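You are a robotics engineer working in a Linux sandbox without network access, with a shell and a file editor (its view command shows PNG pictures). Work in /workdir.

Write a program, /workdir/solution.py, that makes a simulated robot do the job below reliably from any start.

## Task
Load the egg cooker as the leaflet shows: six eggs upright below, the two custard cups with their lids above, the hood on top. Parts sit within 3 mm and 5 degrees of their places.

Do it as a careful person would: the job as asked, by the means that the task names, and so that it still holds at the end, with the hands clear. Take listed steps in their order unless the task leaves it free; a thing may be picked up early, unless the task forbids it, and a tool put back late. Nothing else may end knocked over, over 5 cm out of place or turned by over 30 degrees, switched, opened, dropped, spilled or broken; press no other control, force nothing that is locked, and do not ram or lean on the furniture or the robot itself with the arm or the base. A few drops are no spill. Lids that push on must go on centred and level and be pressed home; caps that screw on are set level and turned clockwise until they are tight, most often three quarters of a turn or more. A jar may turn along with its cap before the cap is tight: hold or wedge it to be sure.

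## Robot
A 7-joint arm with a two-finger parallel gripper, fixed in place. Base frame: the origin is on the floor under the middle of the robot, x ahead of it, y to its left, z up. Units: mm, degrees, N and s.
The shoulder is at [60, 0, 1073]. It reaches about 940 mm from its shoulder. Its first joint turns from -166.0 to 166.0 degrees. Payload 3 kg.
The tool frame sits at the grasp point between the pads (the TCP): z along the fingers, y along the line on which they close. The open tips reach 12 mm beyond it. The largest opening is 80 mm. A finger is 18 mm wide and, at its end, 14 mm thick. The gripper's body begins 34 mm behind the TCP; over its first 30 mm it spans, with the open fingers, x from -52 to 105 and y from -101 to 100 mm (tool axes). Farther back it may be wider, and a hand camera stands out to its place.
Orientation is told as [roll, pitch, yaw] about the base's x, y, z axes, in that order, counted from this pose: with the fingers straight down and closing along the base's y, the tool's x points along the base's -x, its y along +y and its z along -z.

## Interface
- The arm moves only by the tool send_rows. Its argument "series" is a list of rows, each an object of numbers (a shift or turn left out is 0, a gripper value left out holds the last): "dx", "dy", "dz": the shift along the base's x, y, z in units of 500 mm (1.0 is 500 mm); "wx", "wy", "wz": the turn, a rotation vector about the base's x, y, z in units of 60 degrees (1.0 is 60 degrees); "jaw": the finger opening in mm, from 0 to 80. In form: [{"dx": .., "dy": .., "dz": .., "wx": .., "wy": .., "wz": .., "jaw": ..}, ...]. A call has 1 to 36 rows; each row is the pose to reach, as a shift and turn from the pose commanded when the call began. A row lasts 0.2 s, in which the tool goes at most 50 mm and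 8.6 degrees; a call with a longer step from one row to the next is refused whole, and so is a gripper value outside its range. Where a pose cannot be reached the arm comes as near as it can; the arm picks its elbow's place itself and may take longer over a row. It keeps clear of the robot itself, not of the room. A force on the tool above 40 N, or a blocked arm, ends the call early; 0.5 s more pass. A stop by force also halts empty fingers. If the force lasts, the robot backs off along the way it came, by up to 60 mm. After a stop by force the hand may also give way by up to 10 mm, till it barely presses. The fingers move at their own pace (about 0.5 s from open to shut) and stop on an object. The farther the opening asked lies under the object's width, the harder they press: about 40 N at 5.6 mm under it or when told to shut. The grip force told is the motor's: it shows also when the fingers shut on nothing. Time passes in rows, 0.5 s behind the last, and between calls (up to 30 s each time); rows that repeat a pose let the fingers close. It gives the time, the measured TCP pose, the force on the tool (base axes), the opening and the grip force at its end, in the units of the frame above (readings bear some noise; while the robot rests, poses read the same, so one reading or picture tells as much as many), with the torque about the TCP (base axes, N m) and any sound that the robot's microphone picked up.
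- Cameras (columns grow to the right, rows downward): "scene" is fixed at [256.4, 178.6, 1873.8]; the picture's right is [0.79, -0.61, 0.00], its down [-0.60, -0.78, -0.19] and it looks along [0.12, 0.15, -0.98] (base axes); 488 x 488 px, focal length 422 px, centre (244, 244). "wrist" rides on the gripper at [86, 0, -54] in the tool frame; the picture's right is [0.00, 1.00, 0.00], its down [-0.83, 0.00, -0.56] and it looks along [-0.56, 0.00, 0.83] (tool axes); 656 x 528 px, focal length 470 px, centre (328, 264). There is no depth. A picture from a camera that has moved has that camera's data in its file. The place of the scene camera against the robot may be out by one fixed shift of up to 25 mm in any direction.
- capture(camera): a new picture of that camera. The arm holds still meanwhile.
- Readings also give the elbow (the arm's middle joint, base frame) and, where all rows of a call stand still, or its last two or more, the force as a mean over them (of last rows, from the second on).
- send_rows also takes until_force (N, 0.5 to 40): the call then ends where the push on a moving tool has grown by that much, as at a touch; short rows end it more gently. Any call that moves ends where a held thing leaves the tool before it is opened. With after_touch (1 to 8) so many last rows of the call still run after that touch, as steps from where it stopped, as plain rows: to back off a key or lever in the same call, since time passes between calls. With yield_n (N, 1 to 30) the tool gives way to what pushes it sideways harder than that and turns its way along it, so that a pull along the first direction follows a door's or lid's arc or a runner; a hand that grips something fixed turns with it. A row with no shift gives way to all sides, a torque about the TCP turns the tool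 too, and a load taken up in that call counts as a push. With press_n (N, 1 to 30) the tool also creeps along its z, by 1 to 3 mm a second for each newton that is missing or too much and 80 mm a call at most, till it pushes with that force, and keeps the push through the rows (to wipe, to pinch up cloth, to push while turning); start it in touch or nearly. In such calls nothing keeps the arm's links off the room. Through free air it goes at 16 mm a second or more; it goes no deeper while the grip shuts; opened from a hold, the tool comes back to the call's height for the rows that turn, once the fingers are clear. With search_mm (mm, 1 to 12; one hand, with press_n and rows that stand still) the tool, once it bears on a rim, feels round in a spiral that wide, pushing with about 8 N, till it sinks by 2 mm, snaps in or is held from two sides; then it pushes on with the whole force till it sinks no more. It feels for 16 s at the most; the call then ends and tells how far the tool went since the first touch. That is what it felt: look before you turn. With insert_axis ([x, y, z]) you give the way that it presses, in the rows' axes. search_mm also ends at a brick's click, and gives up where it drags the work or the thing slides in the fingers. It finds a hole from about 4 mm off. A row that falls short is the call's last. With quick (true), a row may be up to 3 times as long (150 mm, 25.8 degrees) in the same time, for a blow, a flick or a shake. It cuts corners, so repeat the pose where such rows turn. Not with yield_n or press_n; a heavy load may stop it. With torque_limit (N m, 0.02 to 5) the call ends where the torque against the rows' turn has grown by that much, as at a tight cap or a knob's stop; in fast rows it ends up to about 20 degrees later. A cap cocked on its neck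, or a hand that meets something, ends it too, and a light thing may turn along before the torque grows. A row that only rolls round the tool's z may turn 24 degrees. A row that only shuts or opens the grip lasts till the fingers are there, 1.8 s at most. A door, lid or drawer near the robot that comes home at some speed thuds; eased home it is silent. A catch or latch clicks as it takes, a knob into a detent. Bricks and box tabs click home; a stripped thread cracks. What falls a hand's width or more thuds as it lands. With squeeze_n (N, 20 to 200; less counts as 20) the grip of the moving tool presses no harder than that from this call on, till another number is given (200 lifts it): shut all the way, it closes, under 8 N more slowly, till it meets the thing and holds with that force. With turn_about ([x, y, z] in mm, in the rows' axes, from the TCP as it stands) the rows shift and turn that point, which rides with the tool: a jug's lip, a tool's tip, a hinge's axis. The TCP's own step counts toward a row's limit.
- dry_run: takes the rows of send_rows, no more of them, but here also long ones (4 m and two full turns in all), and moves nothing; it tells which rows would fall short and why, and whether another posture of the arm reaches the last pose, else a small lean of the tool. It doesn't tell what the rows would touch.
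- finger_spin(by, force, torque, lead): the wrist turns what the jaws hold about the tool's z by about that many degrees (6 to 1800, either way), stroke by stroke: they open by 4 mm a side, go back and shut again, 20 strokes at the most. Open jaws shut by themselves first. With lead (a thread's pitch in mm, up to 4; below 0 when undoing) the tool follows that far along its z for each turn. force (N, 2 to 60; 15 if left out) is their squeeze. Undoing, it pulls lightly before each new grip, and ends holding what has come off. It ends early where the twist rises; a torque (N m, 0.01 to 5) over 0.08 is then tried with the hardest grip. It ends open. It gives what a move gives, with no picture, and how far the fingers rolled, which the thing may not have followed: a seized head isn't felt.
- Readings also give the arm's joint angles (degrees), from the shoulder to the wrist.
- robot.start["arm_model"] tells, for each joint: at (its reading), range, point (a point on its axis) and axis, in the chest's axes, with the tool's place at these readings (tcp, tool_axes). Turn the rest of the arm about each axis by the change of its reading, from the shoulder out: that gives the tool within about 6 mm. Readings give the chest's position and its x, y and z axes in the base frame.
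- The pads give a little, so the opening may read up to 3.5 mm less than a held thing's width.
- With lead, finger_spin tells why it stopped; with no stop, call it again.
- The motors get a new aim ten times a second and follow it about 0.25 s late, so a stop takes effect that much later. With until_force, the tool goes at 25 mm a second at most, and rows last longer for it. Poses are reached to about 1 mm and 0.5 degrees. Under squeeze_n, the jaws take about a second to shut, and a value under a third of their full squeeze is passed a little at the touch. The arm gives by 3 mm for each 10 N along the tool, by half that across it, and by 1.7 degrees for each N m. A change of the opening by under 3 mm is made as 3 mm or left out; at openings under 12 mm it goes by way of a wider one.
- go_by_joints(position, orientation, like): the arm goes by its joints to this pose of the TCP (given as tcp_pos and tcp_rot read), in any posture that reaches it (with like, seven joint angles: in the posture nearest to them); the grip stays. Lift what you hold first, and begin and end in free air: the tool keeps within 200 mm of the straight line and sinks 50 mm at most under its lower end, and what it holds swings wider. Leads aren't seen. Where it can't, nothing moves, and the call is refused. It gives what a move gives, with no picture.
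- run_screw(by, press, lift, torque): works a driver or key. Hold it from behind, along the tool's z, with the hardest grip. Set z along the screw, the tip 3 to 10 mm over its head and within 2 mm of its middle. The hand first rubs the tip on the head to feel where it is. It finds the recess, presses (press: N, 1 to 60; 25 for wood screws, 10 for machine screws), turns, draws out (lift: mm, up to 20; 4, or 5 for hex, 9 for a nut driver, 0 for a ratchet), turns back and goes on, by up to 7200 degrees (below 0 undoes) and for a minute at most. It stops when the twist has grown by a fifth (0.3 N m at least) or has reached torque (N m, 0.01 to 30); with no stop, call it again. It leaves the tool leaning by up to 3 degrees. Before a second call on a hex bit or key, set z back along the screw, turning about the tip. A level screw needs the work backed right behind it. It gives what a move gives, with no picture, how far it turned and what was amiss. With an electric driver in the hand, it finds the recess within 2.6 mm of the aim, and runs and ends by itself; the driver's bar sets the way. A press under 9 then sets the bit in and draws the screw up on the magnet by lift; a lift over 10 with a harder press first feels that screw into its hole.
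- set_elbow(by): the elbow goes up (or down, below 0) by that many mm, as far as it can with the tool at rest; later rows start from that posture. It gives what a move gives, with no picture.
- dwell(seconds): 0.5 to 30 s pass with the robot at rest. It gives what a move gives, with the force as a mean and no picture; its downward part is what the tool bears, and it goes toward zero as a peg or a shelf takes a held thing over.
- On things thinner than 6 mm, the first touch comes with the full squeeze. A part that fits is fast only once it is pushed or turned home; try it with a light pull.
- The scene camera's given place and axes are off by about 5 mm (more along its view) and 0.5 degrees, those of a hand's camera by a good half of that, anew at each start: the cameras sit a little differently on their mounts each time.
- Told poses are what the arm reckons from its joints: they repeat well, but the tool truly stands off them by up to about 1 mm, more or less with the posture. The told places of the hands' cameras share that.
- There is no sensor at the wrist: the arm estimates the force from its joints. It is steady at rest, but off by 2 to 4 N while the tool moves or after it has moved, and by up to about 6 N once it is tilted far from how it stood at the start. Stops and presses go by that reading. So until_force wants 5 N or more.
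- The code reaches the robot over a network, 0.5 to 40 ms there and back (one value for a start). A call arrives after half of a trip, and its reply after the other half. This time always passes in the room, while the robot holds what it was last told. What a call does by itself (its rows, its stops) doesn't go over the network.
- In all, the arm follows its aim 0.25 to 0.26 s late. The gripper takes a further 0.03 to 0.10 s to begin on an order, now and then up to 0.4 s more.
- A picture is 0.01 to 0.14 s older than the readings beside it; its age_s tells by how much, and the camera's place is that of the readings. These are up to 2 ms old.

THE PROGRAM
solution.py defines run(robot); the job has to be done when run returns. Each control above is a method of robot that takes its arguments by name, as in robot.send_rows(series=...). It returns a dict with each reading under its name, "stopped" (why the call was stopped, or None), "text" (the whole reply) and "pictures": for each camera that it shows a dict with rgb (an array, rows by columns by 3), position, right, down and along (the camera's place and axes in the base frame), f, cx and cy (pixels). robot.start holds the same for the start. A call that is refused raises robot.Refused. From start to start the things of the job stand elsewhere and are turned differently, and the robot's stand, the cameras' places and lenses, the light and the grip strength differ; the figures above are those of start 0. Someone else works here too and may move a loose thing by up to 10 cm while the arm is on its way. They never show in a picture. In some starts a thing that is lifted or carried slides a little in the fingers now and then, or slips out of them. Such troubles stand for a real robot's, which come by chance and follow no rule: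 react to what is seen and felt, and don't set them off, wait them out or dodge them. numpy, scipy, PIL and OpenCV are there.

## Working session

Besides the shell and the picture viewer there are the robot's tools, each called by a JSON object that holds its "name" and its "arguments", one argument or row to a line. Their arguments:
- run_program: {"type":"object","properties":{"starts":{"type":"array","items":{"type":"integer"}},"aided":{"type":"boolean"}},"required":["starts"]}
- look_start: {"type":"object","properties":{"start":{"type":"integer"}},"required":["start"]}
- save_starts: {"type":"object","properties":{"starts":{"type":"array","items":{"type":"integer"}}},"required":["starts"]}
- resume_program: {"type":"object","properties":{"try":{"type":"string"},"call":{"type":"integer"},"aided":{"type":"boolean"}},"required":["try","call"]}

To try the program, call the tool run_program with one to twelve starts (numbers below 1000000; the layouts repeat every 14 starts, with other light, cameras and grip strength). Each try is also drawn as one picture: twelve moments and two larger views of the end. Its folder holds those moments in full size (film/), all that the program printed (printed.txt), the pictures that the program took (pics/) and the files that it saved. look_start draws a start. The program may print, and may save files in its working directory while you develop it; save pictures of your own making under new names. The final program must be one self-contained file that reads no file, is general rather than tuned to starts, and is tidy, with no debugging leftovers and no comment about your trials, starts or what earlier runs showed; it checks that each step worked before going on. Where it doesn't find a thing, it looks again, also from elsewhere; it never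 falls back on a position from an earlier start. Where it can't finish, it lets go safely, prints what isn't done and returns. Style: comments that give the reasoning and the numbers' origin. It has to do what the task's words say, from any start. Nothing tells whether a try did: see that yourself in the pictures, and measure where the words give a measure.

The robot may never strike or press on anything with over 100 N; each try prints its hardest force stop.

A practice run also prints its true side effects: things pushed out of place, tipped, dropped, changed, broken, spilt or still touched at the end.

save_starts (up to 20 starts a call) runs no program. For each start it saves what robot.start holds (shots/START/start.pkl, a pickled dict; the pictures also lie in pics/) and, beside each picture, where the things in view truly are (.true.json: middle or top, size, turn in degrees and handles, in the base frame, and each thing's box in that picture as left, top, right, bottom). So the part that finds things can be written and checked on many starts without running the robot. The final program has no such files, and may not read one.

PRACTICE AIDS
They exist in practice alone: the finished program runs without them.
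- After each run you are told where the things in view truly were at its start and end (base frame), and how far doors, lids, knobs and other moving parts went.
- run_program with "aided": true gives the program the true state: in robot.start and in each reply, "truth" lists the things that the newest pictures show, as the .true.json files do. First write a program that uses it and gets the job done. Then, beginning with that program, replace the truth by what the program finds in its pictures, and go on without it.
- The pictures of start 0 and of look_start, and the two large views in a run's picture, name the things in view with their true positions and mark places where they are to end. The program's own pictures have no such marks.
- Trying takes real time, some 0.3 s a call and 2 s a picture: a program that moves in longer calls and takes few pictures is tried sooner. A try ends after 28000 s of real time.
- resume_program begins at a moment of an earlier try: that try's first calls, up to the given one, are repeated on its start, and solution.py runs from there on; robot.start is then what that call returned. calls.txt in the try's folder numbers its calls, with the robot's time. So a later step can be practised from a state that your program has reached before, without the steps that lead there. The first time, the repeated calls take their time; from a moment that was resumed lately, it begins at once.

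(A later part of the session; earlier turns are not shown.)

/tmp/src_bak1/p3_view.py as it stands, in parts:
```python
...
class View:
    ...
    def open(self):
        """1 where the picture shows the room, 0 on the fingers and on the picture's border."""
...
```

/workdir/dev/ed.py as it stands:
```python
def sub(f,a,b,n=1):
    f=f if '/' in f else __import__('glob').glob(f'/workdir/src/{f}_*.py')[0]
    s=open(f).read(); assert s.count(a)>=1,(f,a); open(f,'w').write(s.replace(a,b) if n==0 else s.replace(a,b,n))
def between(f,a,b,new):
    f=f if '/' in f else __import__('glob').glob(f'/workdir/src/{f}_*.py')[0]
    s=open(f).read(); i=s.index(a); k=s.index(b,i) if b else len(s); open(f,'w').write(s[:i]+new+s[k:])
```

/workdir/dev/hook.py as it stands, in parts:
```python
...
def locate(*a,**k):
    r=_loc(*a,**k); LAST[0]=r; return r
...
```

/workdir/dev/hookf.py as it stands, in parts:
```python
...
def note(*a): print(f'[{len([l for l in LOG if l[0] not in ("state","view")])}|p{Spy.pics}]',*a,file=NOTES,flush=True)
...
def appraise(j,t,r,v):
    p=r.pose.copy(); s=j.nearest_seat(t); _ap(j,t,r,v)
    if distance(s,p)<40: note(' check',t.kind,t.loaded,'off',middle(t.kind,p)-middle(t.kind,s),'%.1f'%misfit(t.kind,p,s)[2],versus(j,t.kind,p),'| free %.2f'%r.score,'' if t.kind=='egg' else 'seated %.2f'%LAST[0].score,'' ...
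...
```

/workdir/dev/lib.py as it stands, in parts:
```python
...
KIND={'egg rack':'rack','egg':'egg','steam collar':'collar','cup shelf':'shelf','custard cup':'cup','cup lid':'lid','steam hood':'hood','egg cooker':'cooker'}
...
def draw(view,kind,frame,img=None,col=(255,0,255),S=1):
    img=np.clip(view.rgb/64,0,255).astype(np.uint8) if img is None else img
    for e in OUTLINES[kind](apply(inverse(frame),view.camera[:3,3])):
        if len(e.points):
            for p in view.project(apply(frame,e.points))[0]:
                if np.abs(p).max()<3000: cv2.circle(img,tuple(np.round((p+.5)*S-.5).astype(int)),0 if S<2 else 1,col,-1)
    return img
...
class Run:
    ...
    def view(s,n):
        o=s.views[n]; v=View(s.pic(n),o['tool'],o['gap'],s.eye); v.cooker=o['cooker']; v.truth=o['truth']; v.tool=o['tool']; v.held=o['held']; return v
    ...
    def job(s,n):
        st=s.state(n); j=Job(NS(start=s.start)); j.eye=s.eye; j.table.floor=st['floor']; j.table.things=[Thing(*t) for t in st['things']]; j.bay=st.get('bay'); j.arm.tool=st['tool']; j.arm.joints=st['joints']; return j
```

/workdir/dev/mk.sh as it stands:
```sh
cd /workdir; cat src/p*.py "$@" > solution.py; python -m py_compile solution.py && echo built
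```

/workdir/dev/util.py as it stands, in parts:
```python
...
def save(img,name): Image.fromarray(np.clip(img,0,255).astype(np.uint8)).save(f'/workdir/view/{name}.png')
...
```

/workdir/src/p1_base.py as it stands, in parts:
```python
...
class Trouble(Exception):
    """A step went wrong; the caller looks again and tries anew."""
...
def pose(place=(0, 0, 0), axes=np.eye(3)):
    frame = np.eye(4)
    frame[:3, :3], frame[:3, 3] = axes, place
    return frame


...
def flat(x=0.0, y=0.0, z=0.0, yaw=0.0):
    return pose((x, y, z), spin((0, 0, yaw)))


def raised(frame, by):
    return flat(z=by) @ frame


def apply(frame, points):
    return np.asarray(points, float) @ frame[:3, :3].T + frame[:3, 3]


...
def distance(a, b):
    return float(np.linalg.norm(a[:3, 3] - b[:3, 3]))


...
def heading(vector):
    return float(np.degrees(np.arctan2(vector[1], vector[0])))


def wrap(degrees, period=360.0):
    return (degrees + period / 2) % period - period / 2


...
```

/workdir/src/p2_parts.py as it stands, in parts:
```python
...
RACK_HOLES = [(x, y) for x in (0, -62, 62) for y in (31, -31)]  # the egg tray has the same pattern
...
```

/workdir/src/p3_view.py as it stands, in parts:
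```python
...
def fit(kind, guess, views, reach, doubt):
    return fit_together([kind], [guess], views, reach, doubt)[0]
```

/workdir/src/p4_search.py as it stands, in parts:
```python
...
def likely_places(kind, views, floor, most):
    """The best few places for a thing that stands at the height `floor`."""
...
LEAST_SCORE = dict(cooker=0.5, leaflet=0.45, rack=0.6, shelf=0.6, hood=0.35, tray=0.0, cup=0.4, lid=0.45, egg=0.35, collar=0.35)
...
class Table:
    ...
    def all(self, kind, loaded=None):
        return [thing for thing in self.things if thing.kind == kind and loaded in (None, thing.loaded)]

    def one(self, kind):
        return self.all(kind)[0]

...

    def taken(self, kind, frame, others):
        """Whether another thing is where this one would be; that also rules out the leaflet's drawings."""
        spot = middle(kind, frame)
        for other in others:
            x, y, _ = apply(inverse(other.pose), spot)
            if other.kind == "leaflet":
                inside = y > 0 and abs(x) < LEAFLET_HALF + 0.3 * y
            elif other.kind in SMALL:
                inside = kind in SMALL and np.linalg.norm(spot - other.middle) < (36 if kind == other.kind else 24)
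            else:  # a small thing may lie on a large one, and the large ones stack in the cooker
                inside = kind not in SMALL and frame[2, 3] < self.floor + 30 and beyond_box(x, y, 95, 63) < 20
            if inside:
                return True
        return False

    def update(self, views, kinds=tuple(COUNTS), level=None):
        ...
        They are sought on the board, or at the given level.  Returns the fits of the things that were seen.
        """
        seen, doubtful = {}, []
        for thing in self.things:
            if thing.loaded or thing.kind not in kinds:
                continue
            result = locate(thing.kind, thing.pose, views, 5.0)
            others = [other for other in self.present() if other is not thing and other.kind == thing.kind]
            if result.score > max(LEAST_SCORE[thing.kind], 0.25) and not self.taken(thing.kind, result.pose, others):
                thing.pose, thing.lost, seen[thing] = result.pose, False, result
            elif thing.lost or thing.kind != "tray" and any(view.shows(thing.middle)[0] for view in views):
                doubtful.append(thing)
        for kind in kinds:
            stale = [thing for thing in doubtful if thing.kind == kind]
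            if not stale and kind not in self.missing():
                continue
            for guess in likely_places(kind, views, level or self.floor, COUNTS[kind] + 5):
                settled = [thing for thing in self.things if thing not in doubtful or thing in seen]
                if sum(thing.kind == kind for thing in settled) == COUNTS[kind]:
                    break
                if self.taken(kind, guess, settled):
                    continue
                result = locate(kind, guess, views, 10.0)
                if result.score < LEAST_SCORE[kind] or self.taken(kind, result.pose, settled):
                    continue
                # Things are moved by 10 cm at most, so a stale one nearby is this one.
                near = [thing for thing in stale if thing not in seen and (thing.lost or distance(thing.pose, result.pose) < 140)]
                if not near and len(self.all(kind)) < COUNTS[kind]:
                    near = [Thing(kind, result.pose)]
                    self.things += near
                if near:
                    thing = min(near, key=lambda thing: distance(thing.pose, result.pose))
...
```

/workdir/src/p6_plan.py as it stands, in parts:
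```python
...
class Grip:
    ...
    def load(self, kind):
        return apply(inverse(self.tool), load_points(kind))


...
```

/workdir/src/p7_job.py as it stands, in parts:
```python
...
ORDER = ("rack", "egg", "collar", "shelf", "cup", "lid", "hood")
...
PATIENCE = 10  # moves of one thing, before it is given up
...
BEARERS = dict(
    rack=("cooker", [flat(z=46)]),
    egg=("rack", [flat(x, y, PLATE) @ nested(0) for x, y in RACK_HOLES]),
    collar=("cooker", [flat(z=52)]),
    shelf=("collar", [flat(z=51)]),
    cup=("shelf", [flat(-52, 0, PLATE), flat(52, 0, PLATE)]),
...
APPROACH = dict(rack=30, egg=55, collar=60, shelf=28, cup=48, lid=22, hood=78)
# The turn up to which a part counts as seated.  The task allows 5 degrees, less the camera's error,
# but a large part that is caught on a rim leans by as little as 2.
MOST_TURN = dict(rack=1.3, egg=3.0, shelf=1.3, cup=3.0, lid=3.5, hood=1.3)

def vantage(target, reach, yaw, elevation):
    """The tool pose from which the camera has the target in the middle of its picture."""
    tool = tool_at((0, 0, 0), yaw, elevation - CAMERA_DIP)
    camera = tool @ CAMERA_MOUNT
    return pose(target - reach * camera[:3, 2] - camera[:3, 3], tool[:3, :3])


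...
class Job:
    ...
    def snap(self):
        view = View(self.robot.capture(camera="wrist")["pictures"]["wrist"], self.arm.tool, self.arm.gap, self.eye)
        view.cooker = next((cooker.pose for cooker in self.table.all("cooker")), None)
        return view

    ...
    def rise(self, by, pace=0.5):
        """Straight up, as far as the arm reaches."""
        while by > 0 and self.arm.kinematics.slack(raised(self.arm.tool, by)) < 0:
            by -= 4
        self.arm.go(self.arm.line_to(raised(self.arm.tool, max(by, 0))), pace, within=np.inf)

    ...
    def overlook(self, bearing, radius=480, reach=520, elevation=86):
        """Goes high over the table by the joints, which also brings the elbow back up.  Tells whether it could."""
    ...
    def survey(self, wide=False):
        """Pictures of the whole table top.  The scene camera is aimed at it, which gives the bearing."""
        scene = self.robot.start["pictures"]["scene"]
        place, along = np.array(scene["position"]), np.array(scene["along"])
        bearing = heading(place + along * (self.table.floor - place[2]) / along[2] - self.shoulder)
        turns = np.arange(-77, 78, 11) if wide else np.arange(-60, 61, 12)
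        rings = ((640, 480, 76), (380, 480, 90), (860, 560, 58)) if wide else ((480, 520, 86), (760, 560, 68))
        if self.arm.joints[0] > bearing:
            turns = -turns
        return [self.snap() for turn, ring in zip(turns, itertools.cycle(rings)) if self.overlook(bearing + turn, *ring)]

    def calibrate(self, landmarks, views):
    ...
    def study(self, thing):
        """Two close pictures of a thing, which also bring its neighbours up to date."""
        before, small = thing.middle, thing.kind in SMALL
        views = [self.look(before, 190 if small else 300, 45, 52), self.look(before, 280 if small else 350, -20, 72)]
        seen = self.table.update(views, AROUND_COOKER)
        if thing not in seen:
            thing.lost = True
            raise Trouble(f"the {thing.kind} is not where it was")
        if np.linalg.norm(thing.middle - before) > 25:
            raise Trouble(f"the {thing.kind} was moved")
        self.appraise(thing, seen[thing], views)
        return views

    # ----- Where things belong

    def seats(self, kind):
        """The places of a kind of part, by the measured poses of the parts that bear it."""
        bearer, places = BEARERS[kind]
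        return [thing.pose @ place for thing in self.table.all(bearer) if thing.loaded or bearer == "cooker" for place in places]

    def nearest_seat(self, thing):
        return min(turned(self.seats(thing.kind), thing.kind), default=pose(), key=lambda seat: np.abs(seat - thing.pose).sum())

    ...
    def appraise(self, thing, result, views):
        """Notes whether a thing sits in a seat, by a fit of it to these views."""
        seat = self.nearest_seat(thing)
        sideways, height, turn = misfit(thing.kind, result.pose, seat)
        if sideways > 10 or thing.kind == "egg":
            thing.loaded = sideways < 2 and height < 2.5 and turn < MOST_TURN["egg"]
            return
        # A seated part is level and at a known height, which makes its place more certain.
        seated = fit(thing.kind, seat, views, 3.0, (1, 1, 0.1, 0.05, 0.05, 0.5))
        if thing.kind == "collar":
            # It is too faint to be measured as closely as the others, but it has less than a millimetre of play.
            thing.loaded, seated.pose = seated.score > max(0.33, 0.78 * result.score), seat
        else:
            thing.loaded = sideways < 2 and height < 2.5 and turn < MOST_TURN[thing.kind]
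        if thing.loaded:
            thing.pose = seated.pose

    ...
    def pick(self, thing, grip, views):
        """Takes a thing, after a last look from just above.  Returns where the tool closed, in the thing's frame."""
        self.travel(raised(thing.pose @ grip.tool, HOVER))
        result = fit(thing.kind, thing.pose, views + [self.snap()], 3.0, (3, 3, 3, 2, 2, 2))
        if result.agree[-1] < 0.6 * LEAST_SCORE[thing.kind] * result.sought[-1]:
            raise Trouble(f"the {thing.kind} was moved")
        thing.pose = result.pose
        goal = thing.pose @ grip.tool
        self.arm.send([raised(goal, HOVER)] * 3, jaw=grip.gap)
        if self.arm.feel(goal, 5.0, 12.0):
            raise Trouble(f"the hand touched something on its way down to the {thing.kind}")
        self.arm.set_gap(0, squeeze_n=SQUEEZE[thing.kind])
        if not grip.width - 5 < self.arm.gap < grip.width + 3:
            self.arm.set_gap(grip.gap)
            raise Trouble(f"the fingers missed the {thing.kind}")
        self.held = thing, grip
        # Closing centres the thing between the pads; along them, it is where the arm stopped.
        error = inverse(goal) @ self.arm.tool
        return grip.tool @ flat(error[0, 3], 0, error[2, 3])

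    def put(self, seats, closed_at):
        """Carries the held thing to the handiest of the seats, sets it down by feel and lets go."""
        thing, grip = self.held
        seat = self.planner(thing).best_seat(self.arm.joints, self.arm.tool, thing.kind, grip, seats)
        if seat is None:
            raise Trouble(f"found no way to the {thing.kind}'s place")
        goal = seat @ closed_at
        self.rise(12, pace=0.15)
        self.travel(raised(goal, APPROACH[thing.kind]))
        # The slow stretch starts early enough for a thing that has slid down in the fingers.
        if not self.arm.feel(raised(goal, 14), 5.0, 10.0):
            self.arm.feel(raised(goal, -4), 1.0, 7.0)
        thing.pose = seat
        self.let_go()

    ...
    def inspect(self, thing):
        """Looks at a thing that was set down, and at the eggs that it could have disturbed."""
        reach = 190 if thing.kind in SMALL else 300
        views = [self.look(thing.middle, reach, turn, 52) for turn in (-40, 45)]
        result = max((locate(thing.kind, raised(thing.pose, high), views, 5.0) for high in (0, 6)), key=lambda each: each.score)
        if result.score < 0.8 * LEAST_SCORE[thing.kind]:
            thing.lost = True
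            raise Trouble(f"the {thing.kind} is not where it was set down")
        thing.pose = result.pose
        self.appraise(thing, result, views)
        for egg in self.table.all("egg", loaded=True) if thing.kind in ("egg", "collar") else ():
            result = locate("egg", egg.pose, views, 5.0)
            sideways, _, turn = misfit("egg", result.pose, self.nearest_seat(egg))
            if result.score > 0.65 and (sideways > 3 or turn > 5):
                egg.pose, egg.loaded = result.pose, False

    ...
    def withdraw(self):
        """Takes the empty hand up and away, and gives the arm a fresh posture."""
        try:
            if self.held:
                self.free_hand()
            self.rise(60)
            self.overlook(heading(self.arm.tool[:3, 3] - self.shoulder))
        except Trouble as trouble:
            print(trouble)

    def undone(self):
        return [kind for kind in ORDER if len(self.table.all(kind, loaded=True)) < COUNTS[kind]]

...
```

```bash
cd /workdir && cat > dev/a2.py <<'E'
from lib import *
import re
rows={}
for d in sorted(glob.glob('/workdir/runs/'+sys.argv[1]+'_start*')):
    f=d+'/log.pkl'
    if not os.path.exists(f): continue
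    D=pickle.load(open(f,'rb')); L=D['log']
    V=[l[2] for l in L if l[0]=='view' and l[2].get('truth')]
    S=[l[2] for l in L if l[0]=='state'][-1]
    if not all(t[2] for t in S['things'] if t[0] in ORDER): continue
    ck=[t for v in V for t in v['truth'] if t['name']=='egg cooker'][-1]
    est=[t[1] for t in S['things'] if t[0]=='cooker'][0]
    s=int(d.split('start')[1])%14
    C=flat(*ck['centre'][:2],748,ck['yaw'])@flat(0,4)
    out=f"{os.path.basename(d)} cooker est-true {(est[:2,3]-C[:2,3]).round(1)} dyaw {wrap(heading(est[:,0])-ck['yaw'],180):.1f}"
    for kind,pl in dict(rack=[(0,0)],egg=RACK_HOLES,collar=[(0,0)],shelf=[(0,0)],cup=[(52,0),(-52,0)],lid=[(52,0),(-52,0)],hood=[(0,0)]).items():
        e=[]
        for p in pl:
            P=apply(C,(*p,0))[:2]
            T=[t for v in V for t in v['truth'] if KIND.get(t['name'])==kind and np.linalg.norm(np.array(t['centre'][:2])-P)<10 and t['centre'][2]>800]
            if T: e.append(np.linalg.norm(np.array(T[-1]['centre'][:2])-P))
        rows.setdefault(kind,[]).extend(e); out+=f' {kind} {max(e):.1f}'
    print(out)
print(ck)
for k,v in rows.items(): print(k,np.percentile(v,[50,90,100]))
E
cd dev && python a2.py '01[5-8]' | cut -c1-200; grep -A12 "FAULT lid" ../runs/018_start201/notes.txt | cut -c1-200
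```

```text
015_start12 cooker est-true [ 1.  -0.4] dyaw -0.0 rack 1.2 egg 1.4 collar 0.2 shelf 1.2 cup 1.0 lid 1.1 hood 1.2
015_start145 cooker est-true [0.5 0.7] dyaw -0.0 rack 1.7 egg 1.8 collar 1.7 shelf 0.2 cup 0.6 lid 1.6 hood 0.2
015_start148 cooker est-true [ 0.2 -0.3] dyaw 0.0 rack 0.2 egg 0.6 collar 0.8 shelf 0.8 cup 2.1 lid 2.1 hood 0.8
015_start3 cooker est-true [-0.6  0.6] dyaw -0.0 rack 1.2 egg 1.4 collar 1.2 shelf 1.2 cup 1.8 lid 2.5 hood 1.4
016_start141 cooker est-true [ 0.2 -0.5] dyaw -0.0 rack 1.4 egg 1.6 collar 0.8 shelf 1.2 cup 0.4 lid 0.6 hood 0.2
016_start144 cooker est-true [0.2 0.6] dyaw -0.0 rack 1.2 egg 1.3 collar 0.2 shelf 1.7 cup 1.0 lid 1.0 hood 0.2
016_start147 cooker est-true [-0.4  0.1] dyaw 0.0 rack 0.8 egg 1.4 collar 0.2 shelf 1.2 cup 1.0 lid 0.4 hood 1.2
016_start149 cooker est-true [-0.4  0. ] dyaw -0.0 rack 1.2 egg 1.6 collar 1.2 shelf 0.2 cup 0.4 lid 1.1 hood 1.2
016_start150 cooker est-true [-0.4  0.7] dyaw -0.0 rack 0.8 egg 1.6 collar 0.8 shelf 1.2 cup 1.8 lid 2.0 hood 1.2
016_start156 cooker est-true [ 0.5 -0.1] dyaw -0.1 rack 0.2 egg 1.3 collar 0.8 shelf 0.8 cup 1.0 lid 0.6 hood 1.2
016_start157 cooker est-true [-0.1  0.3] dyaw -0.1 rack 1.2 egg 1.5 collar 0.2 shelf 1.2 cup 1.4 lid 1.8 hood 1.4
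017_start167 cooker est-true [ 0.1 -1.1] dyaw -0.0 rack 1.2 egg 1.1 collar 0.8 shelf 0.8 cup 1.1 lid 0.6 hood 0.8
017_start168 cooker est-true [ 0.7 -0.5] dyaw 0.1 rack 1.4 egg 1.5 collar 1.4 shelf 2.2 cup 3.2 lid 3.2 hood 1.4
017_start171 cooker est-true [-0.1 -0.3] dyaw 0.0 rack 1.2 egg 1.5 collar 1.2 shelf 1.7 cup 1.7 lid 1.7 hood 1.2
017_start173 cooker est-true [ 0.7 -0.1] dyaw 0.0 rack 0.2 egg 1.3 collar 1.2 shelf 0.2 cup 1.4 lid 1.4 hood 1.2
017_start174 cooker est-true [ 0.3 -0. ] dyaw -0.0 rack 0.8 egg 1.2 collar 0.2 shelf 0.8 cup 1.1 lid 1.6 hood 0.8
017_start175 cooker est-true [0.2 0. ] dyaw -0.0 rack 1.2 egg 1.3 collar 0.2 shelf 1.2 cup 1.4 lid 2.0 hood 0.8
017_start177 cooker est-true [-0.6  0.5] dyaw 0.1 rack 0.2 egg 1.0 collar 0.2 shelf 0.2 cup 1.4 lid 1.0 hood 0.8
017_start179 cooker est-true [ 1.2 -0.6] dyaw -0.0 rack 1.2 egg 1.4 collar 1.2 shelf 1.2 cup 1.4 lid 1.9 hood 1.4
017_start180 cooker est-true [ 0.7 -1.3] dyaw -0.1 rack 0.8 egg 1.1 collar 0.8 shelf 0.2 cup 1.1 lid 1.2 hood 0.8
018_start201 cooker est-true [0.  0.4] dyaw -0.0 rack 1.2 egg 1.8 collar 1.2 shelf 1.2 cup 1.9 lid 2.0 hood 1.2
018_start202 cooker est-true [-0.8 -0.5] dyaw -0.0 rack 1.2 egg 1.3 collar 1.8 shelf 1.2 cup 1.9 lid 2.6 hood 1.8
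018_start203 cooker est-true [-0.   0.6] dyaw 0.1 rack 0.8 egg 1.2 collar 0.2 shelf 1.7 cup 2.4 lid 2.4 hood 1.2
018_start204 cooker est-true [ 0.9 -1. ] dyaw -0.0 rack 0.8 egg 1.5 collar 0.2 shelf 2.2 cup 2.4 lid 2.0 hood 0.8
018_start205 cooker est-true [ 0.1 -0.4] dyaw -0.0 rack 1.2 egg 1.4 collar 0.2 shelf 0.8 cup 1.8 lid 1.8 hood 0.8
{'name': 'egg cooker', 'centre': [491.0, 533.0, 778.0], 'size': [214.0, 158.0, 60.0], 'yaw': -45.0, 'tilt': 0, 'foot_top_z': [748.0, 808.0]}
rack [1.18 1.33 1.66]
egg [1.1  1.42 1.78]
collar [0.85 1.33 1.84]
shelf [1.18 1.66 2.18]
cup [1.12 1.92 3.24]
lid [1.17 2.04 3.24]
hood [1.18 1.43 1.84]
[355|p98] FAULT lid [5.4 2.5] 1.3
[359|p98]  drop off-seat [ 6.1 -0.6  5.7] stance [106.   -0.3   0.3] force [ 0.5 -0.8  1.2] gap 14.5
[365|p100]  check lid False off [ 4.5 -0.2  2.8] 11.5 true-est [-0.3  0.3 -1. ] tilt 12/11.4 | free 0.54 seated 0.25 
[369|p102] study lid [558.7 239.1 756. ] tilt 1 true-est [ 0.2 -0.1 -1. ] tilt 0/0.5
[375|p103] TROUBLE in pick the fingers missed the lid
[382|p105]  check lid False off [ 4.4 -0.2  2.6] 11.6 true-est [-0.2  0.3 -0.8] tilt 12/11.5 | free 0.53 seated 0.36 
[382|p105] study lid [531.4 502.5 900. ] tilt 11 true-est [-0.2  0.3 -0.8] tilt 12/11.5
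[388|p106]  pick sc 0.38/72 0.58/72 0.63/72 stance [146.9  -0.7  -2.4] gap 14.8/16.0 q3 20
[392|p106]  drop off-seat [0.1 0.4 1.1] stance [ 59.7   0.2 -10. ] force [ 0.6 -1.8  2.9] gap 14.5
[398|p108]  check lid True off [0.  1.  0.6] 0.9 true-est [ 0.8  0.  -1.9] tilt 0/0.9 | free 0.71 seated 0.66 true-est [ 0.8  0.1 -1.3] tilt 0/0.1
[402|p110] study lid [488.8 292.8 756.7] tilt 0 true-est [ 0.1  0.2 -1.7] tilt 0/0.3
[407|p111]  pick sc 0.95/72 0.94/72 0.98/72 stance [77.3  0.1  0.5] gap 14.5/16.0 q3 6
[411|p111]  drop off-seat [-0.8  0.4 -0.7] stance [105.    0.    0.1] force [ 0.  -1.3  6. ] gap 14.5
```

```bash
cd /workdir && for k in rack collar shelf cup lid hood; do echo $k $(grep -h "check $k True" runs/01[5-8]_*/notes.txt | sed 's/.*free \([0-9.]*\).*/\1/' | sort -n | awk '{a[NR]=$1}END{print a[1],a[2],a[3],a[int(NR/2)],a[NR]}') / caught $(grep -h "check $k False" runs/01[5-8]_*/notes.txt | sed 's/.*free \([0-9.]*\).*/\1/' | sort -n | awk '{a[NR]=$1}END{print a[1],a[2],a[3],a[int(NR/2)],a[NR]}'); done; grep -h -e "check cup" -e "check lid" runs/01[5-7]_*/notes.txt | sed 's/.*check \([a-z]*\) .* off \[\([^]]*\)\].*/\1 \2/' | awk '{printf "%s %.1f\n",$1,sqrt($2*$2+$3*$3)}' | sort -k1,1 -k2,2n | awk '{s[$1]=s[$1]" "$2}END{for(k in s)print k,s[k]}'; grep -h "check collar" runs/018*/notes.txt | sed 's/.*check collar \([A-Za-z]*\).*free \([0-9.]*\) seated \([0-9.]*\).*/\1 \2 \3/' | awk '{printf "%s %.2f(%.2f) ",$1,$3/$2,$3}'
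```

```text
rack 0.50 0.50 0.52 0.65 0.73 / caught 0.62 0.63 0.63 0.68 0.82
collar 0.38 0.39 0.42 0.47 0.57 / caught 0.42 0.44 0.44 0.47 0.51
shelf 0.66 0.68 0.68 0.77 0.91 / caught 0.62 0.66 0.71 0.73 0.85
cup 0.56 0.58 0.58 0.61 0.68 / caught 0.63 0.63 0.64 0.63 0.64
lid 0.70 0.70 0.71 0.74 0.76 / caught 0.51 0.53 0.54 0.62 0.79
hood 0.67 0.69 0.69 0.74 0.80 / caught 0.64 0.65 0.66 0.68 0.82
lid  0.1 0.1 0.1 0.1 0.2 0.2 0.2 0.2 0.3 0.3 0.3 0.3 0.4 0.4 0.4 0.4 0.4 0.4 0.4 0.4 0.5 0.5 0.5 0.5 0.6 0.6 0.6 0.6 0.6 0.6 0.6 0.6 0.6 0.7 0.7 0.8 0.8 0.8 0.8 0.9 0.9 1.2
cup  0.1 0.1 0.1 0.1 0.1 0.1 0.2 0.3 0.3 0.4 0.4 0.4 0.4 0.4 0.4 0.4 0.4 0.5 0.5 0.5 0.5 0.5 0.6 0.6 0.6 0.6 0.6 0.7 0.7 0.7 0.8 0.8 0.8 0.8 0.8 0.8 0.8 0.9 0.9 0.9 1.1 1.4
False 0.37(0.19) True 0.93(0.40) False 0.65(0.32) False 0.77(0.34) True 0.87(0.47) False 0.56(0.27) False 0.67(0.30) True 0.88(0.43) False 0.42(0.20) False 0.37(0.17) True 0.94(0.44) False 0.61(0.31) False 0.62(0.31) True 0.96(0.53) 
```

```bash
cd /workdir && grep -h "check collar" runs/01[5-8]*/notes.txt | sed 's/.*check collar \([A-Za-z]*\) off \[\([^]]*\)\] \([0-9.]*\) true.*tilt \([0-9]*\)\/.*free \([0-9.]*\) seated \([0-9.]*\).*/\1 \2 \3 \4 \5 \6/' | awk '{printf "%s side %.1f h %.1f turn %.1f truetilt %d ratio %.2f (%.2f)\n",$1,sqrt($2*$2+$3*$3),$4,$5,$6,$8/$7,$8}' | sort -k11,11n
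```

```text
False side 2.1 h 5.2 turn 2.9 truetilt 3 ratio 0.37 (0.17)
False side 3.7 h 6.6 turn 3.3 truetilt 4 ratio 0.37 (0.19)
False side 1.8 h 5.4 turn 2.4 truetilt 3 ratio 0.42 (0.20)
False side 3.6 h 6.7 turn 3.4 truetilt 3 ratio 0.56 (0.27)
False side 2.4 h 4.9 turn 2.7 truetilt 3 ratio 0.61 (0.31)
False side 2.5 h 5.4 turn 2.0 truetilt 3 ratio 0.62 (0.31)
False side 1.1 h 4.4 turn 3.8 truetilt 3 ratio 0.65 (0.32)
False side 3.9 h 7.4 turn 3.0 truetilt 3 ratio 0.67 (0.30)
False side 1.2 h 4.6 turn 3.4 truetilt 3 ratio 0.77 (0.34)
False side 2.0 h 2.6 turn 1.5 truetilt 0 ratio 0.81 (0.39)
False side 2.0 h 1.7 turn 1.3 truetilt 0 ratio 0.83 (0.39)
False side 1.7 h -2.4 turn 0.9 truetilt 0 ratio 0.84 (0.37)
False side 1.7 h -0.9 turn 0.6 truetilt 0 ratio 0.86 (0.36)
True side 1.0 h -1.7 turn 0.7 truetilt 0 ratio 0.86 (0.36)
True side 1.7 h 2.3 turn 1.6 truetilt 0 ratio 0.87 (0.39)
True side 2.0 h -0.3 turn 0.1 truetilt 0 ratio 0.87 (0.47)
True side 2.2 h 1.6 turn 0.8 truetilt 0 ratio 0.88 (0.43)
True side 0.6 h 0.3 turn 0.7 truetilt 0 ratio 0.89 (0.42)
True side 1.3 h 0.5 turn 0.7 truetilt 0 ratio 0.89 (0.41)
True side 0.9 h 3.2 turn 2.1 truetilt 0 ratio 0.90 (0.38)
True side 0.9 h 0.8 turn 0.9 truetilt 0 ratio 0.91 (0.43)
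True side 0.7 h 0.0 turn 0.7 truetilt 0 ratio 0.92 (0.36)
True side 1.3 h 2.1 turn 1.3 truetilt 0 ratio 0.92 (0.47)
True side 0.7 h -0.1 turn 0.5 truetilt 0 ratio 0.93 (0.40)
True side 1.1 h 0.2 turn 0.6 truetilt 0 ratio 0.93 (0.43)
True side 1.6 h -1.7 turn 0.6 truetilt 0 ratio 0.93 (0.42)
True side 0.7 h 0.2 turn 0.5 truetilt 0 ratio 0.94 (0.46)
True side 0.8 h 0.3 turn 0.6 truetilt 0 ratio 0.94 (0.48)
True side 0.8 h 1.4 turn 0.7 truetilt 0 ratio 0.94 (0.44)
True side 1.4 h 0.1 turn 0.8 truetilt 0 ratio 0.94 (0.44)
True side 0.6 h -0.5 turn 0.6 truetilt 0 ratio 0.95 (0.36)
True side 1.1 h -1.2 turn 0.9 truetilt 0 ratio 0.95 (0.42)
True side 1.8 h -0.8 turn 0.4 truetilt 0 ratio 0.96 (0.53)
True side 0.6 h -0.3 turn 0.3 truetilt 0 ratio 0.98 (0.47)
True side 0.8 h 0.3 turn 0.2 truetilt 0 ratio 0.98 (0.56)
True side 0.9 h -0.4 turn 0.2 truetilt 0 ratio 0.98 (0.51)
True side 1.1 h 0.4 turn 0.6 truetilt 0 ratio 0.98 (0.52)
True side 1.2 h 0.3 turn 0.6 truetilt 0 ratio 0.98 (0.43)
True side 1.3 h -0.5 turn 0.4 truetilt 0 ratio 0.98 (0.52)
```

```bash
cd /workdir && cat > dev/e21.py <<'E'
from ed import *
sub('p7','''            # It is too faint to be measured as closely as the others, but it has less than a millimetre of play.
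            thing.loaded, seated.pose = seated.score > max(0.33, 0.78 * result.score), seat
        else:
            thing.loaded = sideways < 2 and height < 2.5 and turn < MOST_TURN[thing.kind]
''','''            # It is too faint to be measured as closely as the others, but it has less than a millimetre of
            # play, and where one side is caught on the cooker's 8 mm lip, its middle stands 4 mm high.
            thing.loaded, seated.pose = seated.score > max(0.3, 0.78 * result.score) and height < 3.8, seat
        else:
            thing.loaded = within_limits
''')
sub('p7','''        if sideways > 10 or thing.kind == "egg":
            thing.loaded = sideways < 2 and height < 2.5 and turn < MOST_TURN["egg"]
            return
''','''        most_shift, most_turn = LIMITS[thing.kind]
        within_limits = sideways < most_shift and height < 2.5 and turn < most_turn
        if sideways > 10 or thing.kind == "egg":
            thing.loaded = within_limits
            return
''')
between('p7','# The turn up to which a part counts','\n\ndef vantage','''# The shift and the turn up to which a part counts as seated.  The task allows 3 mm and 5 degrees, less
# the camera's error, but a large part that is caught on a rim leans by as little as 2 degrees.
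LIMITS = dict(rack=(1.8, 1.3), egg=(2.0, 3.0), collar=(2.0, 1.3), shelf=(2.0, 1.3), cup=(1.7, 3.0), lid=(1.7, 3.5),
              hood=(2.0, 1.3))
''')
between('p7','    def seats(self','    def nearest_seat','''    def ideal_seats(self, kind):
        """The places of a kind of part, if everything under it sat dead centre."""
        bearer, places = BEARERS[kind]
        frames = [self.table.one(bearer).pose] if bearer == "cooker" else self.ideal_seats(bearer)
        return [frame @ place for frame in frames for place in places]

    def seats(self, kind):
        """The places of a kind of part, by the measured poses of the parts that bear it."""
        bearer, places = BEARERS[kind]
        seats = [thing.pose @ place for thing in self.table.all(bearer) if thing.loaded or bearer == "cooker" for place in places]
        # These have play enough to make up half of their bearer's error, so that errors don't pile up.
        for seat in seats if kind in ("cup", "lid", "hood") else ():
            ideal = min(self.ideal_seats(kind), key=lambda ideal: distance(ideal, seat))
            seat[:2, 3] = (seat[:2, 3] + ideal[:2, 3]) / 2
        return seats

''')
sub('p7','if result.score < 0.8 * LEAST_SCORE[thing.kind]:','if result.score < self.table.least_score(thing.kind, result.pose):')
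sub('p7','0.6 * LEAST_SCORE[thing.kind] * result.sought[-1]','0.6 * self.table.least_score(thing.kind, thing.pose) * result.sought[-1]')
sub('p4','''    def taken(self, kind, frame, others):''','''    def least_score(self, kind, frame):
        """In the cooker a part is partly hidden, and the white rack has white behind much of its outline."""
        stacked = frame[2, 3] > self.floor + 30
        return LEAST_SCORE[kind] * ((0.6 if kind == "rack" else 0.8) if stacked else 1)

    def taken(self, kind, frame, others):''')
sub('p4','''            if result.score > max(LEAST_SCORE[thing.kind], 0.25) and not self.taken(thing.kind, result.pose, others):
''','''            clear = result.score > max(self.least_score(thing.kind, result.pose), 0.25)
            if clear and not self.taken(thing.kind, result.pose, others):
''')
sub('p4','if result.score < LEAST_SCORE[kind] or self.taken','if result.score < self.least_score(kind, result.pose) or self.taken')
E
cd dev && python e21.py && cd .. && sh dev/mk.sh dev/hook.py && cat > dev/t1.py <<'E'
from lib import *
R=Run('018_start200'); j=R.job(21); V=[R.view(n) for n in (22,23)]
rack=j.table.one('rack'); r=locate('rack',rack.pose,V,5.); print(r.score,r.agree,r.sought,r.pose[:3,3])
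# could the stencil find it in the cooker?
for lv in (j.table.floor,j.seats('rack')[0][2,3]):
  for V in ([R.view(n) for n in (24,25)],[R.view(n) for n in range(26,37)]):
    for g in likely_places('rack',V,lv,6):
        r=locate('rack',g,V,10.); print(round(lv),g[:3,3],r.pose[:3,3],'%.2f'%r.score)
im=np.hstack([draw(R.view(n),'rack',rack.pose) for n in (22,23)]); Image.fromarray(im).save('/tmp/o.png')
E
cd dev && python t1.py
```

```text
built
0.5861039825108546 [102.02 114.25] [159 210] [532.41 426.77 797.36]
749 [414.83 319.15 748.88] [415.78 316.85 754.27] 0.27
749 [416.28 317.76 748.88] [416.51 317.61 752.3 ] 0.29
795 [536.87 428.65 794.88] [533.37 426.83 796.12] 0.52
```

View /tmp/o.png

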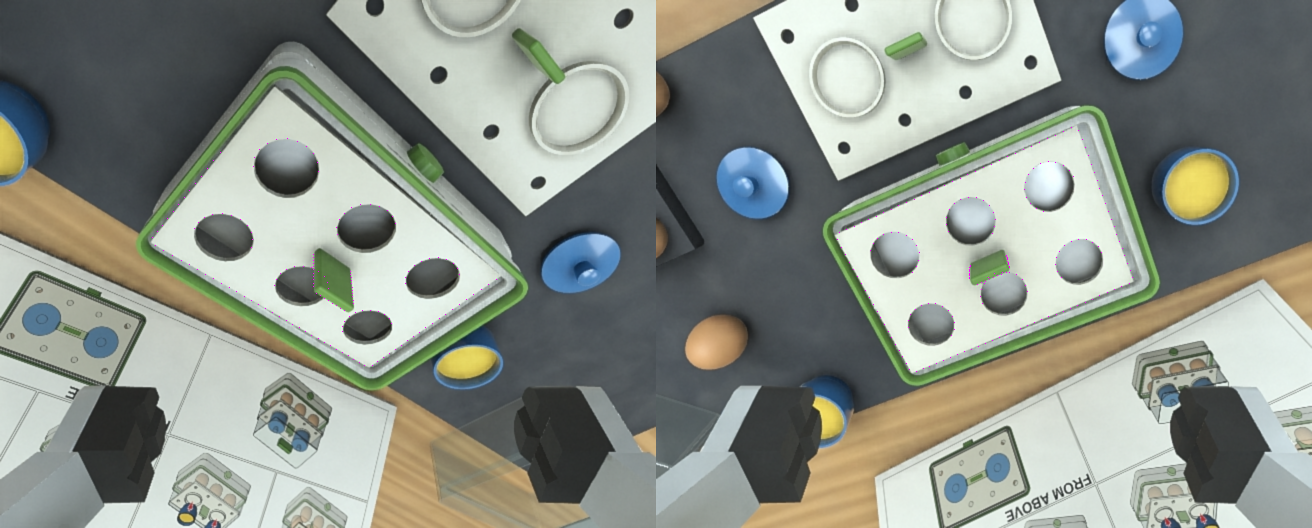

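```bash
cd /workdir && cat > dev/e22.py <<'E'
from ed import *
sub('p7','''        most_shift, most_turn = LIMITS[thing.kind]
''','''        # After several tries, the margin for the camera's error is given up.
        most_shift, most_turn = np.multiply(LIMITS[thing.kind], 1 if thing.moves < PATIENCE / 2 else 1.4)
''')
sub('p7','''        self.appraise(thing, seen[thing], views)
        return views
''','''        if thing.moves > 2 and distance(thing.pose, self.nearest_seat(thing)) < 15:
            self.remeasure_bearers(thing, views)
        self.appraise(thing, seen[thing], views)
        return views

    def remeasure_bearers(self, thing, views):
        """A part that keeps missing its seat may have nudged what bears it."""
        for bearer in self.table.all(BEARERS[thing.kind][0]):
            result = fit(bearer.kind, bearer.pose, views, 5.0, (2, 2, 0.1, 0.05, 0.05, 1))
            if result.score > self.table.least_score(bearer.kind, bearer.pose):
                bearer.pose = result.pose
''')
sub('p7','''        return [self.snap() for turn, ring in zip(turns, itertools.cycle(rings)) if self.overlook(bearing + turn, *ring)]
''','''        views = [self.snap() for turn, ring in zip(turns, itertools.cycle(rings)) if self.overlook(bearing + turn, *ring)]
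        if not views:
            raise Trouble("the arm could not get over the table")
        return views
''')
sub('p7','''        self.rise(12, pace=0.15)
''','''        self.rise(12, pace=0.15)  # gently, as it may rub on a hole or a rim
''')
sub('p7','except Trouble as trouble:','except (Trouble, self.robot.Refused) as trouble:')
sub('p7','''        except Trouble as trouble:
            print(trouble)
        finally:''','''        except (Trouble, robot.Refused) as trouble:
            print(trouble)
        finally:''')
E
cd dev && python e22.py && cat > fault2.py <<'E'

# ---- fault injection: trouble while holding; a blocked grip; a nudged bearer
_put=Job.put; DONE=set(); _tr=Job.travel
def travel(j,goal):
    if j.held and j.held[0].kind not in DONE:
        k=j.held[0].kind; DONE.add(k)
        if k in('egg','shelf','lid','hood'): _tr(j,raised(goal,20))
        note('FAULT trouble while holding',k); raise Trouble('injected')
    return _tr(j,goal)
Job.travel=travel
_pl2=Job.plan; BL=[0]
def plan(j,t,d,*l):
    if t.kind=='collar' and not l and BL[0]<2: BL[0]+=1; note('FAULT blocked'); return None
    if t.kind=='shelf' and not l and BL[0]<4: BL[0]+=1; note('FAULT blocked'); return None
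    return _pl2(j,t,d,*l)
Job.plan=plan
_st=Job.step
def step(j):
    if j.calibrated and j.undone()[0]=='lid' and 'n' not in DONE:
        DONE.add('n'); c=j.table.one('cup'); c.pose=flat(3,-3)@c.pose; note('FAULT cup nudged')
    if j.calibrated and len(j.table.all('egg',True))==4 and 'm' not in DONE:
        DONE.add('m'); c=j.table.one('rack'); c.pose=flat(2,-2)@c.pose; note('FAULT rack nudged')
    return _st(j)
Job.step=step
E
cd .. && cat dev/hook.py dev/fault2.py > dev/hookf.py && sh dev/mk.sh dev/hookf.py
```

```text
built
```

{"name": "run_program", "arguments": {
  "starts": [206,207,208,209],
  "aided": true
}}

```text
start 206: the program ran to its end; ended at 1133 s after 504 calls; force stops 0; side effects: none; picture: runs/019_start206/film.png
truly, at the start (base frame, mm): egg rack middle [98.0, 656.0, 769.0], turned -45.0 degrees; egg middle [378.0, 298.0, 776.0], turned 65.0 degrees; egg middle [510.0, 381.0, 776.0], turned 134.0 degrees; egg middle [660.0, 231.0, 776.0], turned -57.0 degrees; egg middle [565.0, 226.0, 781.0], turned -45.0 degrees; egg middle [622.0, 49.0, 762.0], turned -155.0 degrees; egg middle [609.0, 182.0, 781.0], turned -45.0 degrees; steam collar middle [196.0, 805.0, 779.0], turned -55.0 degrees; cup shelf middle [310.0, 423.0, 766.0], turned -45.0 degrees; custard cup middle [311.0, 643.0, 768.0], turned 131.0 degrees; cup lid middle [243.0, 597.0, 761.0], turned 160.0 degrees; custard cup middle [569.0, 433.0, 768.0], turned -135.0 degrees; cup lid middle [451.0, 338.0, 761.0], turned -45.0 degrees; steam hood middle [714.0, 346.0, 793.0], turned -67.0 degrees
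truly, at the end (base frame, mm): egg rack middle [424.0, 536.0, 815.0], turned -45.0 degrees; egg middle [446.0, 470.0, 814.0], turned 87.0 degrees; egg middle [402.0, 514.0, 814.0], turned -5.0 degrees; steam collar middle [423.0, 536.0, 831.0], turned -45.0 degrees; cup shelf middle [422.0, 536.0, 869.0], turned -45.0 degrees; custard cup middle [460.0, 500.0, 875.0], turned -114.0 degrees; cup lid middle [386.0, 573.0, 902.0], turned -82.0 degrees; custard cup middle [385.0, 572.0, 875.0], turned -144.0 degrees; cup lid middle [460.0, 499.0, 902.0], turned 27.0 degrees; steam hood middle [423.0, 536.0, 900.0], turned -45.0 degrees; egg cooker middle [420.0, 533.0, 778.0], turned -45.0 degrees; black work board middle [380.0, 494.0, 752.0], turned -45.0 degrees
injected
injected
injected
injected
injected
injected
injected
the cooker is loaded

start 207: the program ran to its end; ended at 1234 s after 558 calls; force stops 0; side effects: none; picture: runs/019_start207/film.png
truly, at the start (base frame, mm): egg rack middle [133.0, 550.0, 769.0], turned -45.0 degrees; egg middle [513.0, 120.0, 782.0], turned -45.0 degrees; egg middle [556.0, 163.0, 782.0], turned -45.0 degrees; egg middle [556.0, 76.0, 782.0], turned -45.0 degrees; egg middle [685.0, -55.0, 761.0], turned -95.0 degrees; egg middle [600.0, 32.0, 782.0], turned -45.0 degrees; egg middle [528.0, 223.0, 776.0], turned -59.0 degrees; steam collar middle [253.0, 670.0, 779.0], turned -45.0 degrees; cup shelf middle [345.0, 317.0, 766.0], turned -45.0 degrees; custard cup middle [356.0, 554.0, 768.0], turned -45.0 degrees; cup lid middle [260.0, 458.0, 761.0], turned -45.0 degrees; custard cup middle [625.0, 284.0, 768.0], turned 66.0 degrees; cup lid middle [402.0, 165.0, 761.0], turned 62.0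 degrees; steam hood middle [753.0, 156.0, 793.0], turned 28.0 degrees; black work board middle [416.0, 387.0, 752.0], turned -45.0 degrees; egg cooker middle [455.0, 427.0, 778.0], turned -45.0 degrees
truly, at the end (base frame, mm): egg rack middle [459.0, 429.0, 815.0], turned -45.0 degrees; egg middle [481.0, 363.0, 814.0], turned -5.0 degrees; steam collar middle [458.0, 430.0, 831.0], turned -45.0 degrees; cup shelf middle [458.0, 430.0, 869.0], turned -45.0 degrees; custard cup middle [495.0, 393.0, 875.0], turned 77.0 degrees; cup lid middle [422.0, 465.0, 902.0], turned -75.0 degrees; custard cup middle [422.0, 466.0, 875.0], turned 80.0 degrees; cup lid middle [495.0, 393.0, 902.0], turned 78.0 degrees; steam hood middle [458.0, 430.0, 900.0], turned 135.0 degrees; egg cooker middle [455.0, 427.0, 778.0], turned -45.0 degrees; black work board middle [416.0, 387.0, 752.0], turned -45.0 degrees
injected
injected
injected
injected
injected
injected
injected
the cooker is loaded

start 208: the program ran to its end; ended at 1521 s after 677 calls; force stops 0; side effects: none; picture: runs/019_start208/film.png
truly, at the start (base frame, mm): egg rack middle [133.0, 621.0, 769.0], turned -45.0 degrees; egg middle [513.0, 190.0, 781.0], turned -45.0 degrees; egg middle [699.0, 39.0, 761.0], turned 4.0 degrees; egg middle [683.0, 355.0, 776.0], turned 157.0 degrees; egg middle [600.0, 190.0, 781.0], turned -45.0 degrees; egg middle [728.0, 79.0, 762.0], turned 49.0 degrees; egg middle [644.0, 146.0, 781.0], turned -45.0 degrees; steam collar middle [256.0, 802.0, 779.0], turned -165.0 degrees; cup shelf middle [345.0, 387.0, 766.0], turned -45.0 degrees; custard cup middle [332.0, 596.0, 768.0], turned -110.0 degrees; cup lid middle [262.0, 548.0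, 761.0], turned 45.0 degrees; custard cup middle [619.0, 429.0, 768.0], turned 103.0 degrees; cup lid middle [486.0, 290.0, 761.0], turned 149.0 degrees; steam hood middle [757.0, 215.0, 793.0], turned 124.0 degrees; black work board middle [416.0, 458.0, 752.0], turned -45.0 degrees
truly, at the end (base frame, mm): egg rack middle [460.0, 500.0, 815.0], turned -45.0 degrees; egg middle [438.0, 479.0, 813.0], turned -120.0 degrees; egg middle [482.0, 435.0, 813.0], turned 30.0 degrees; steam collar middle [458.0, 501.0, 831.0], turned 135.0 degrees; cup shelf middle [458.0, 501.0, 869.0], turned -45.0 degrees; custard cup middle [496.0, 464.0, 875.0], turned 25.0 degrees; cup lid middle [423.0, 537.0, 902.0], turned 40.0 degrees; custard cup middle [422.0, 538.0, 875.0], turned 74.0 degrees; cup lid middle [495.0, 464.0, 902.0], turned 174.0 degrees; steam hood middle [458.0, 500.0, 900.0], turned 135.0 degrees; egg cooker middle [456.0, 498.0, 778.0], turned -45.0 degrees; black work board middle [416.0, 458.0, 752.0], turned -45.0 degrees
injected
injected
injected
injected
injected
injected
injected
the cooker is loaded

start 209: the program ran to its end; ended at 1406 s after 646 calls; force stops 0; side effects: none; picture: runs/019_start209/film.png
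truly, at the start (base frame, mm): egg rack middle [129.0, 757.0, 769.0], turned -41.0 degrees; egg middle [725.0, 155.0, 776.0], turned -104.0 degrees; egg middle [495.0, 303.0, 776.0], turned -173.0 degrees; egg middle [605.0, 419.0, 776.0], turned -44.0 degrees; egg middle [671.0, 261.0, 782.0], turned -45.0 degrees; egg middle [689.0, 344.0, 776.0], turned 91.0 degrees; egg middle [770.0, 250.0, 776.0], turned 126.0 degrees; steam collar middle [324.0, 812.0, 779.0], turned -45.0 degrees; cup shelf middle [402.0, 449.0, 766.0], turned 140.0 degrees; custard cup middle [426.0, 695.0, 768.0], turned -45.0 degrees; cup lid middle [346.0, 630.0, 761.0], turned -50.0 degrees; custard cup middle [653.0, 469.0, 768.0], turned -45.0 degrees; cup lid middle [557.0, 373.0, 761.0], turned -45.0 degrees; steam hood middle [832.0, 430.0, 793.0], turned -123.0 degrees
truly, at the end (base frame, mm): egg rack middle [529.0, 570.0, 815.0], turned -45.0 degrees; egg middle [463.0, 592.0, 814.0], turned -72.0 degrees; egg middle [551.0, 504.0, 814.0], turned -52.0 degrees; egg middle [507.0, 636.0, 814.0], turned -8.0 degrees; egg middle [507.0, 548.0, 813.0], turned 120.0 degrees; steam collar middle [529.0, 571.0, 831.0], turned -45.0 degrees; cup shelf middle [529.0, 572.0, 869.0], turned 135.0 degrees; custard cup middle [566.0, 534.0, 875.0], turned 74.0 degrees; cup lid middle [566.0, 534.0, 902.0], turned 6.0 degrees; custard cup middle [493.0, 607.0, 875.0], turned -93.0 degrees; cup lid middle [493.0, 606.0, 902.0], turned -72.0 degrees; steam hood middle [529.0, 571.0, 900.0], turned -45.0 degrees
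injected
injected
injected
injected
the fingers missed the lid
injected
the arm was stopped: stopped in row 34: the held thing left the tool; the commanded pose is now the measured one
the arm was stopped: stopped in row 6: the held thing left the tool; the commanded pose is now the measured one
the arm was stopped: stopped in row 4: the held thing left the tool; the commanded pose is now the measured one
injected
the cooker is loaded
```

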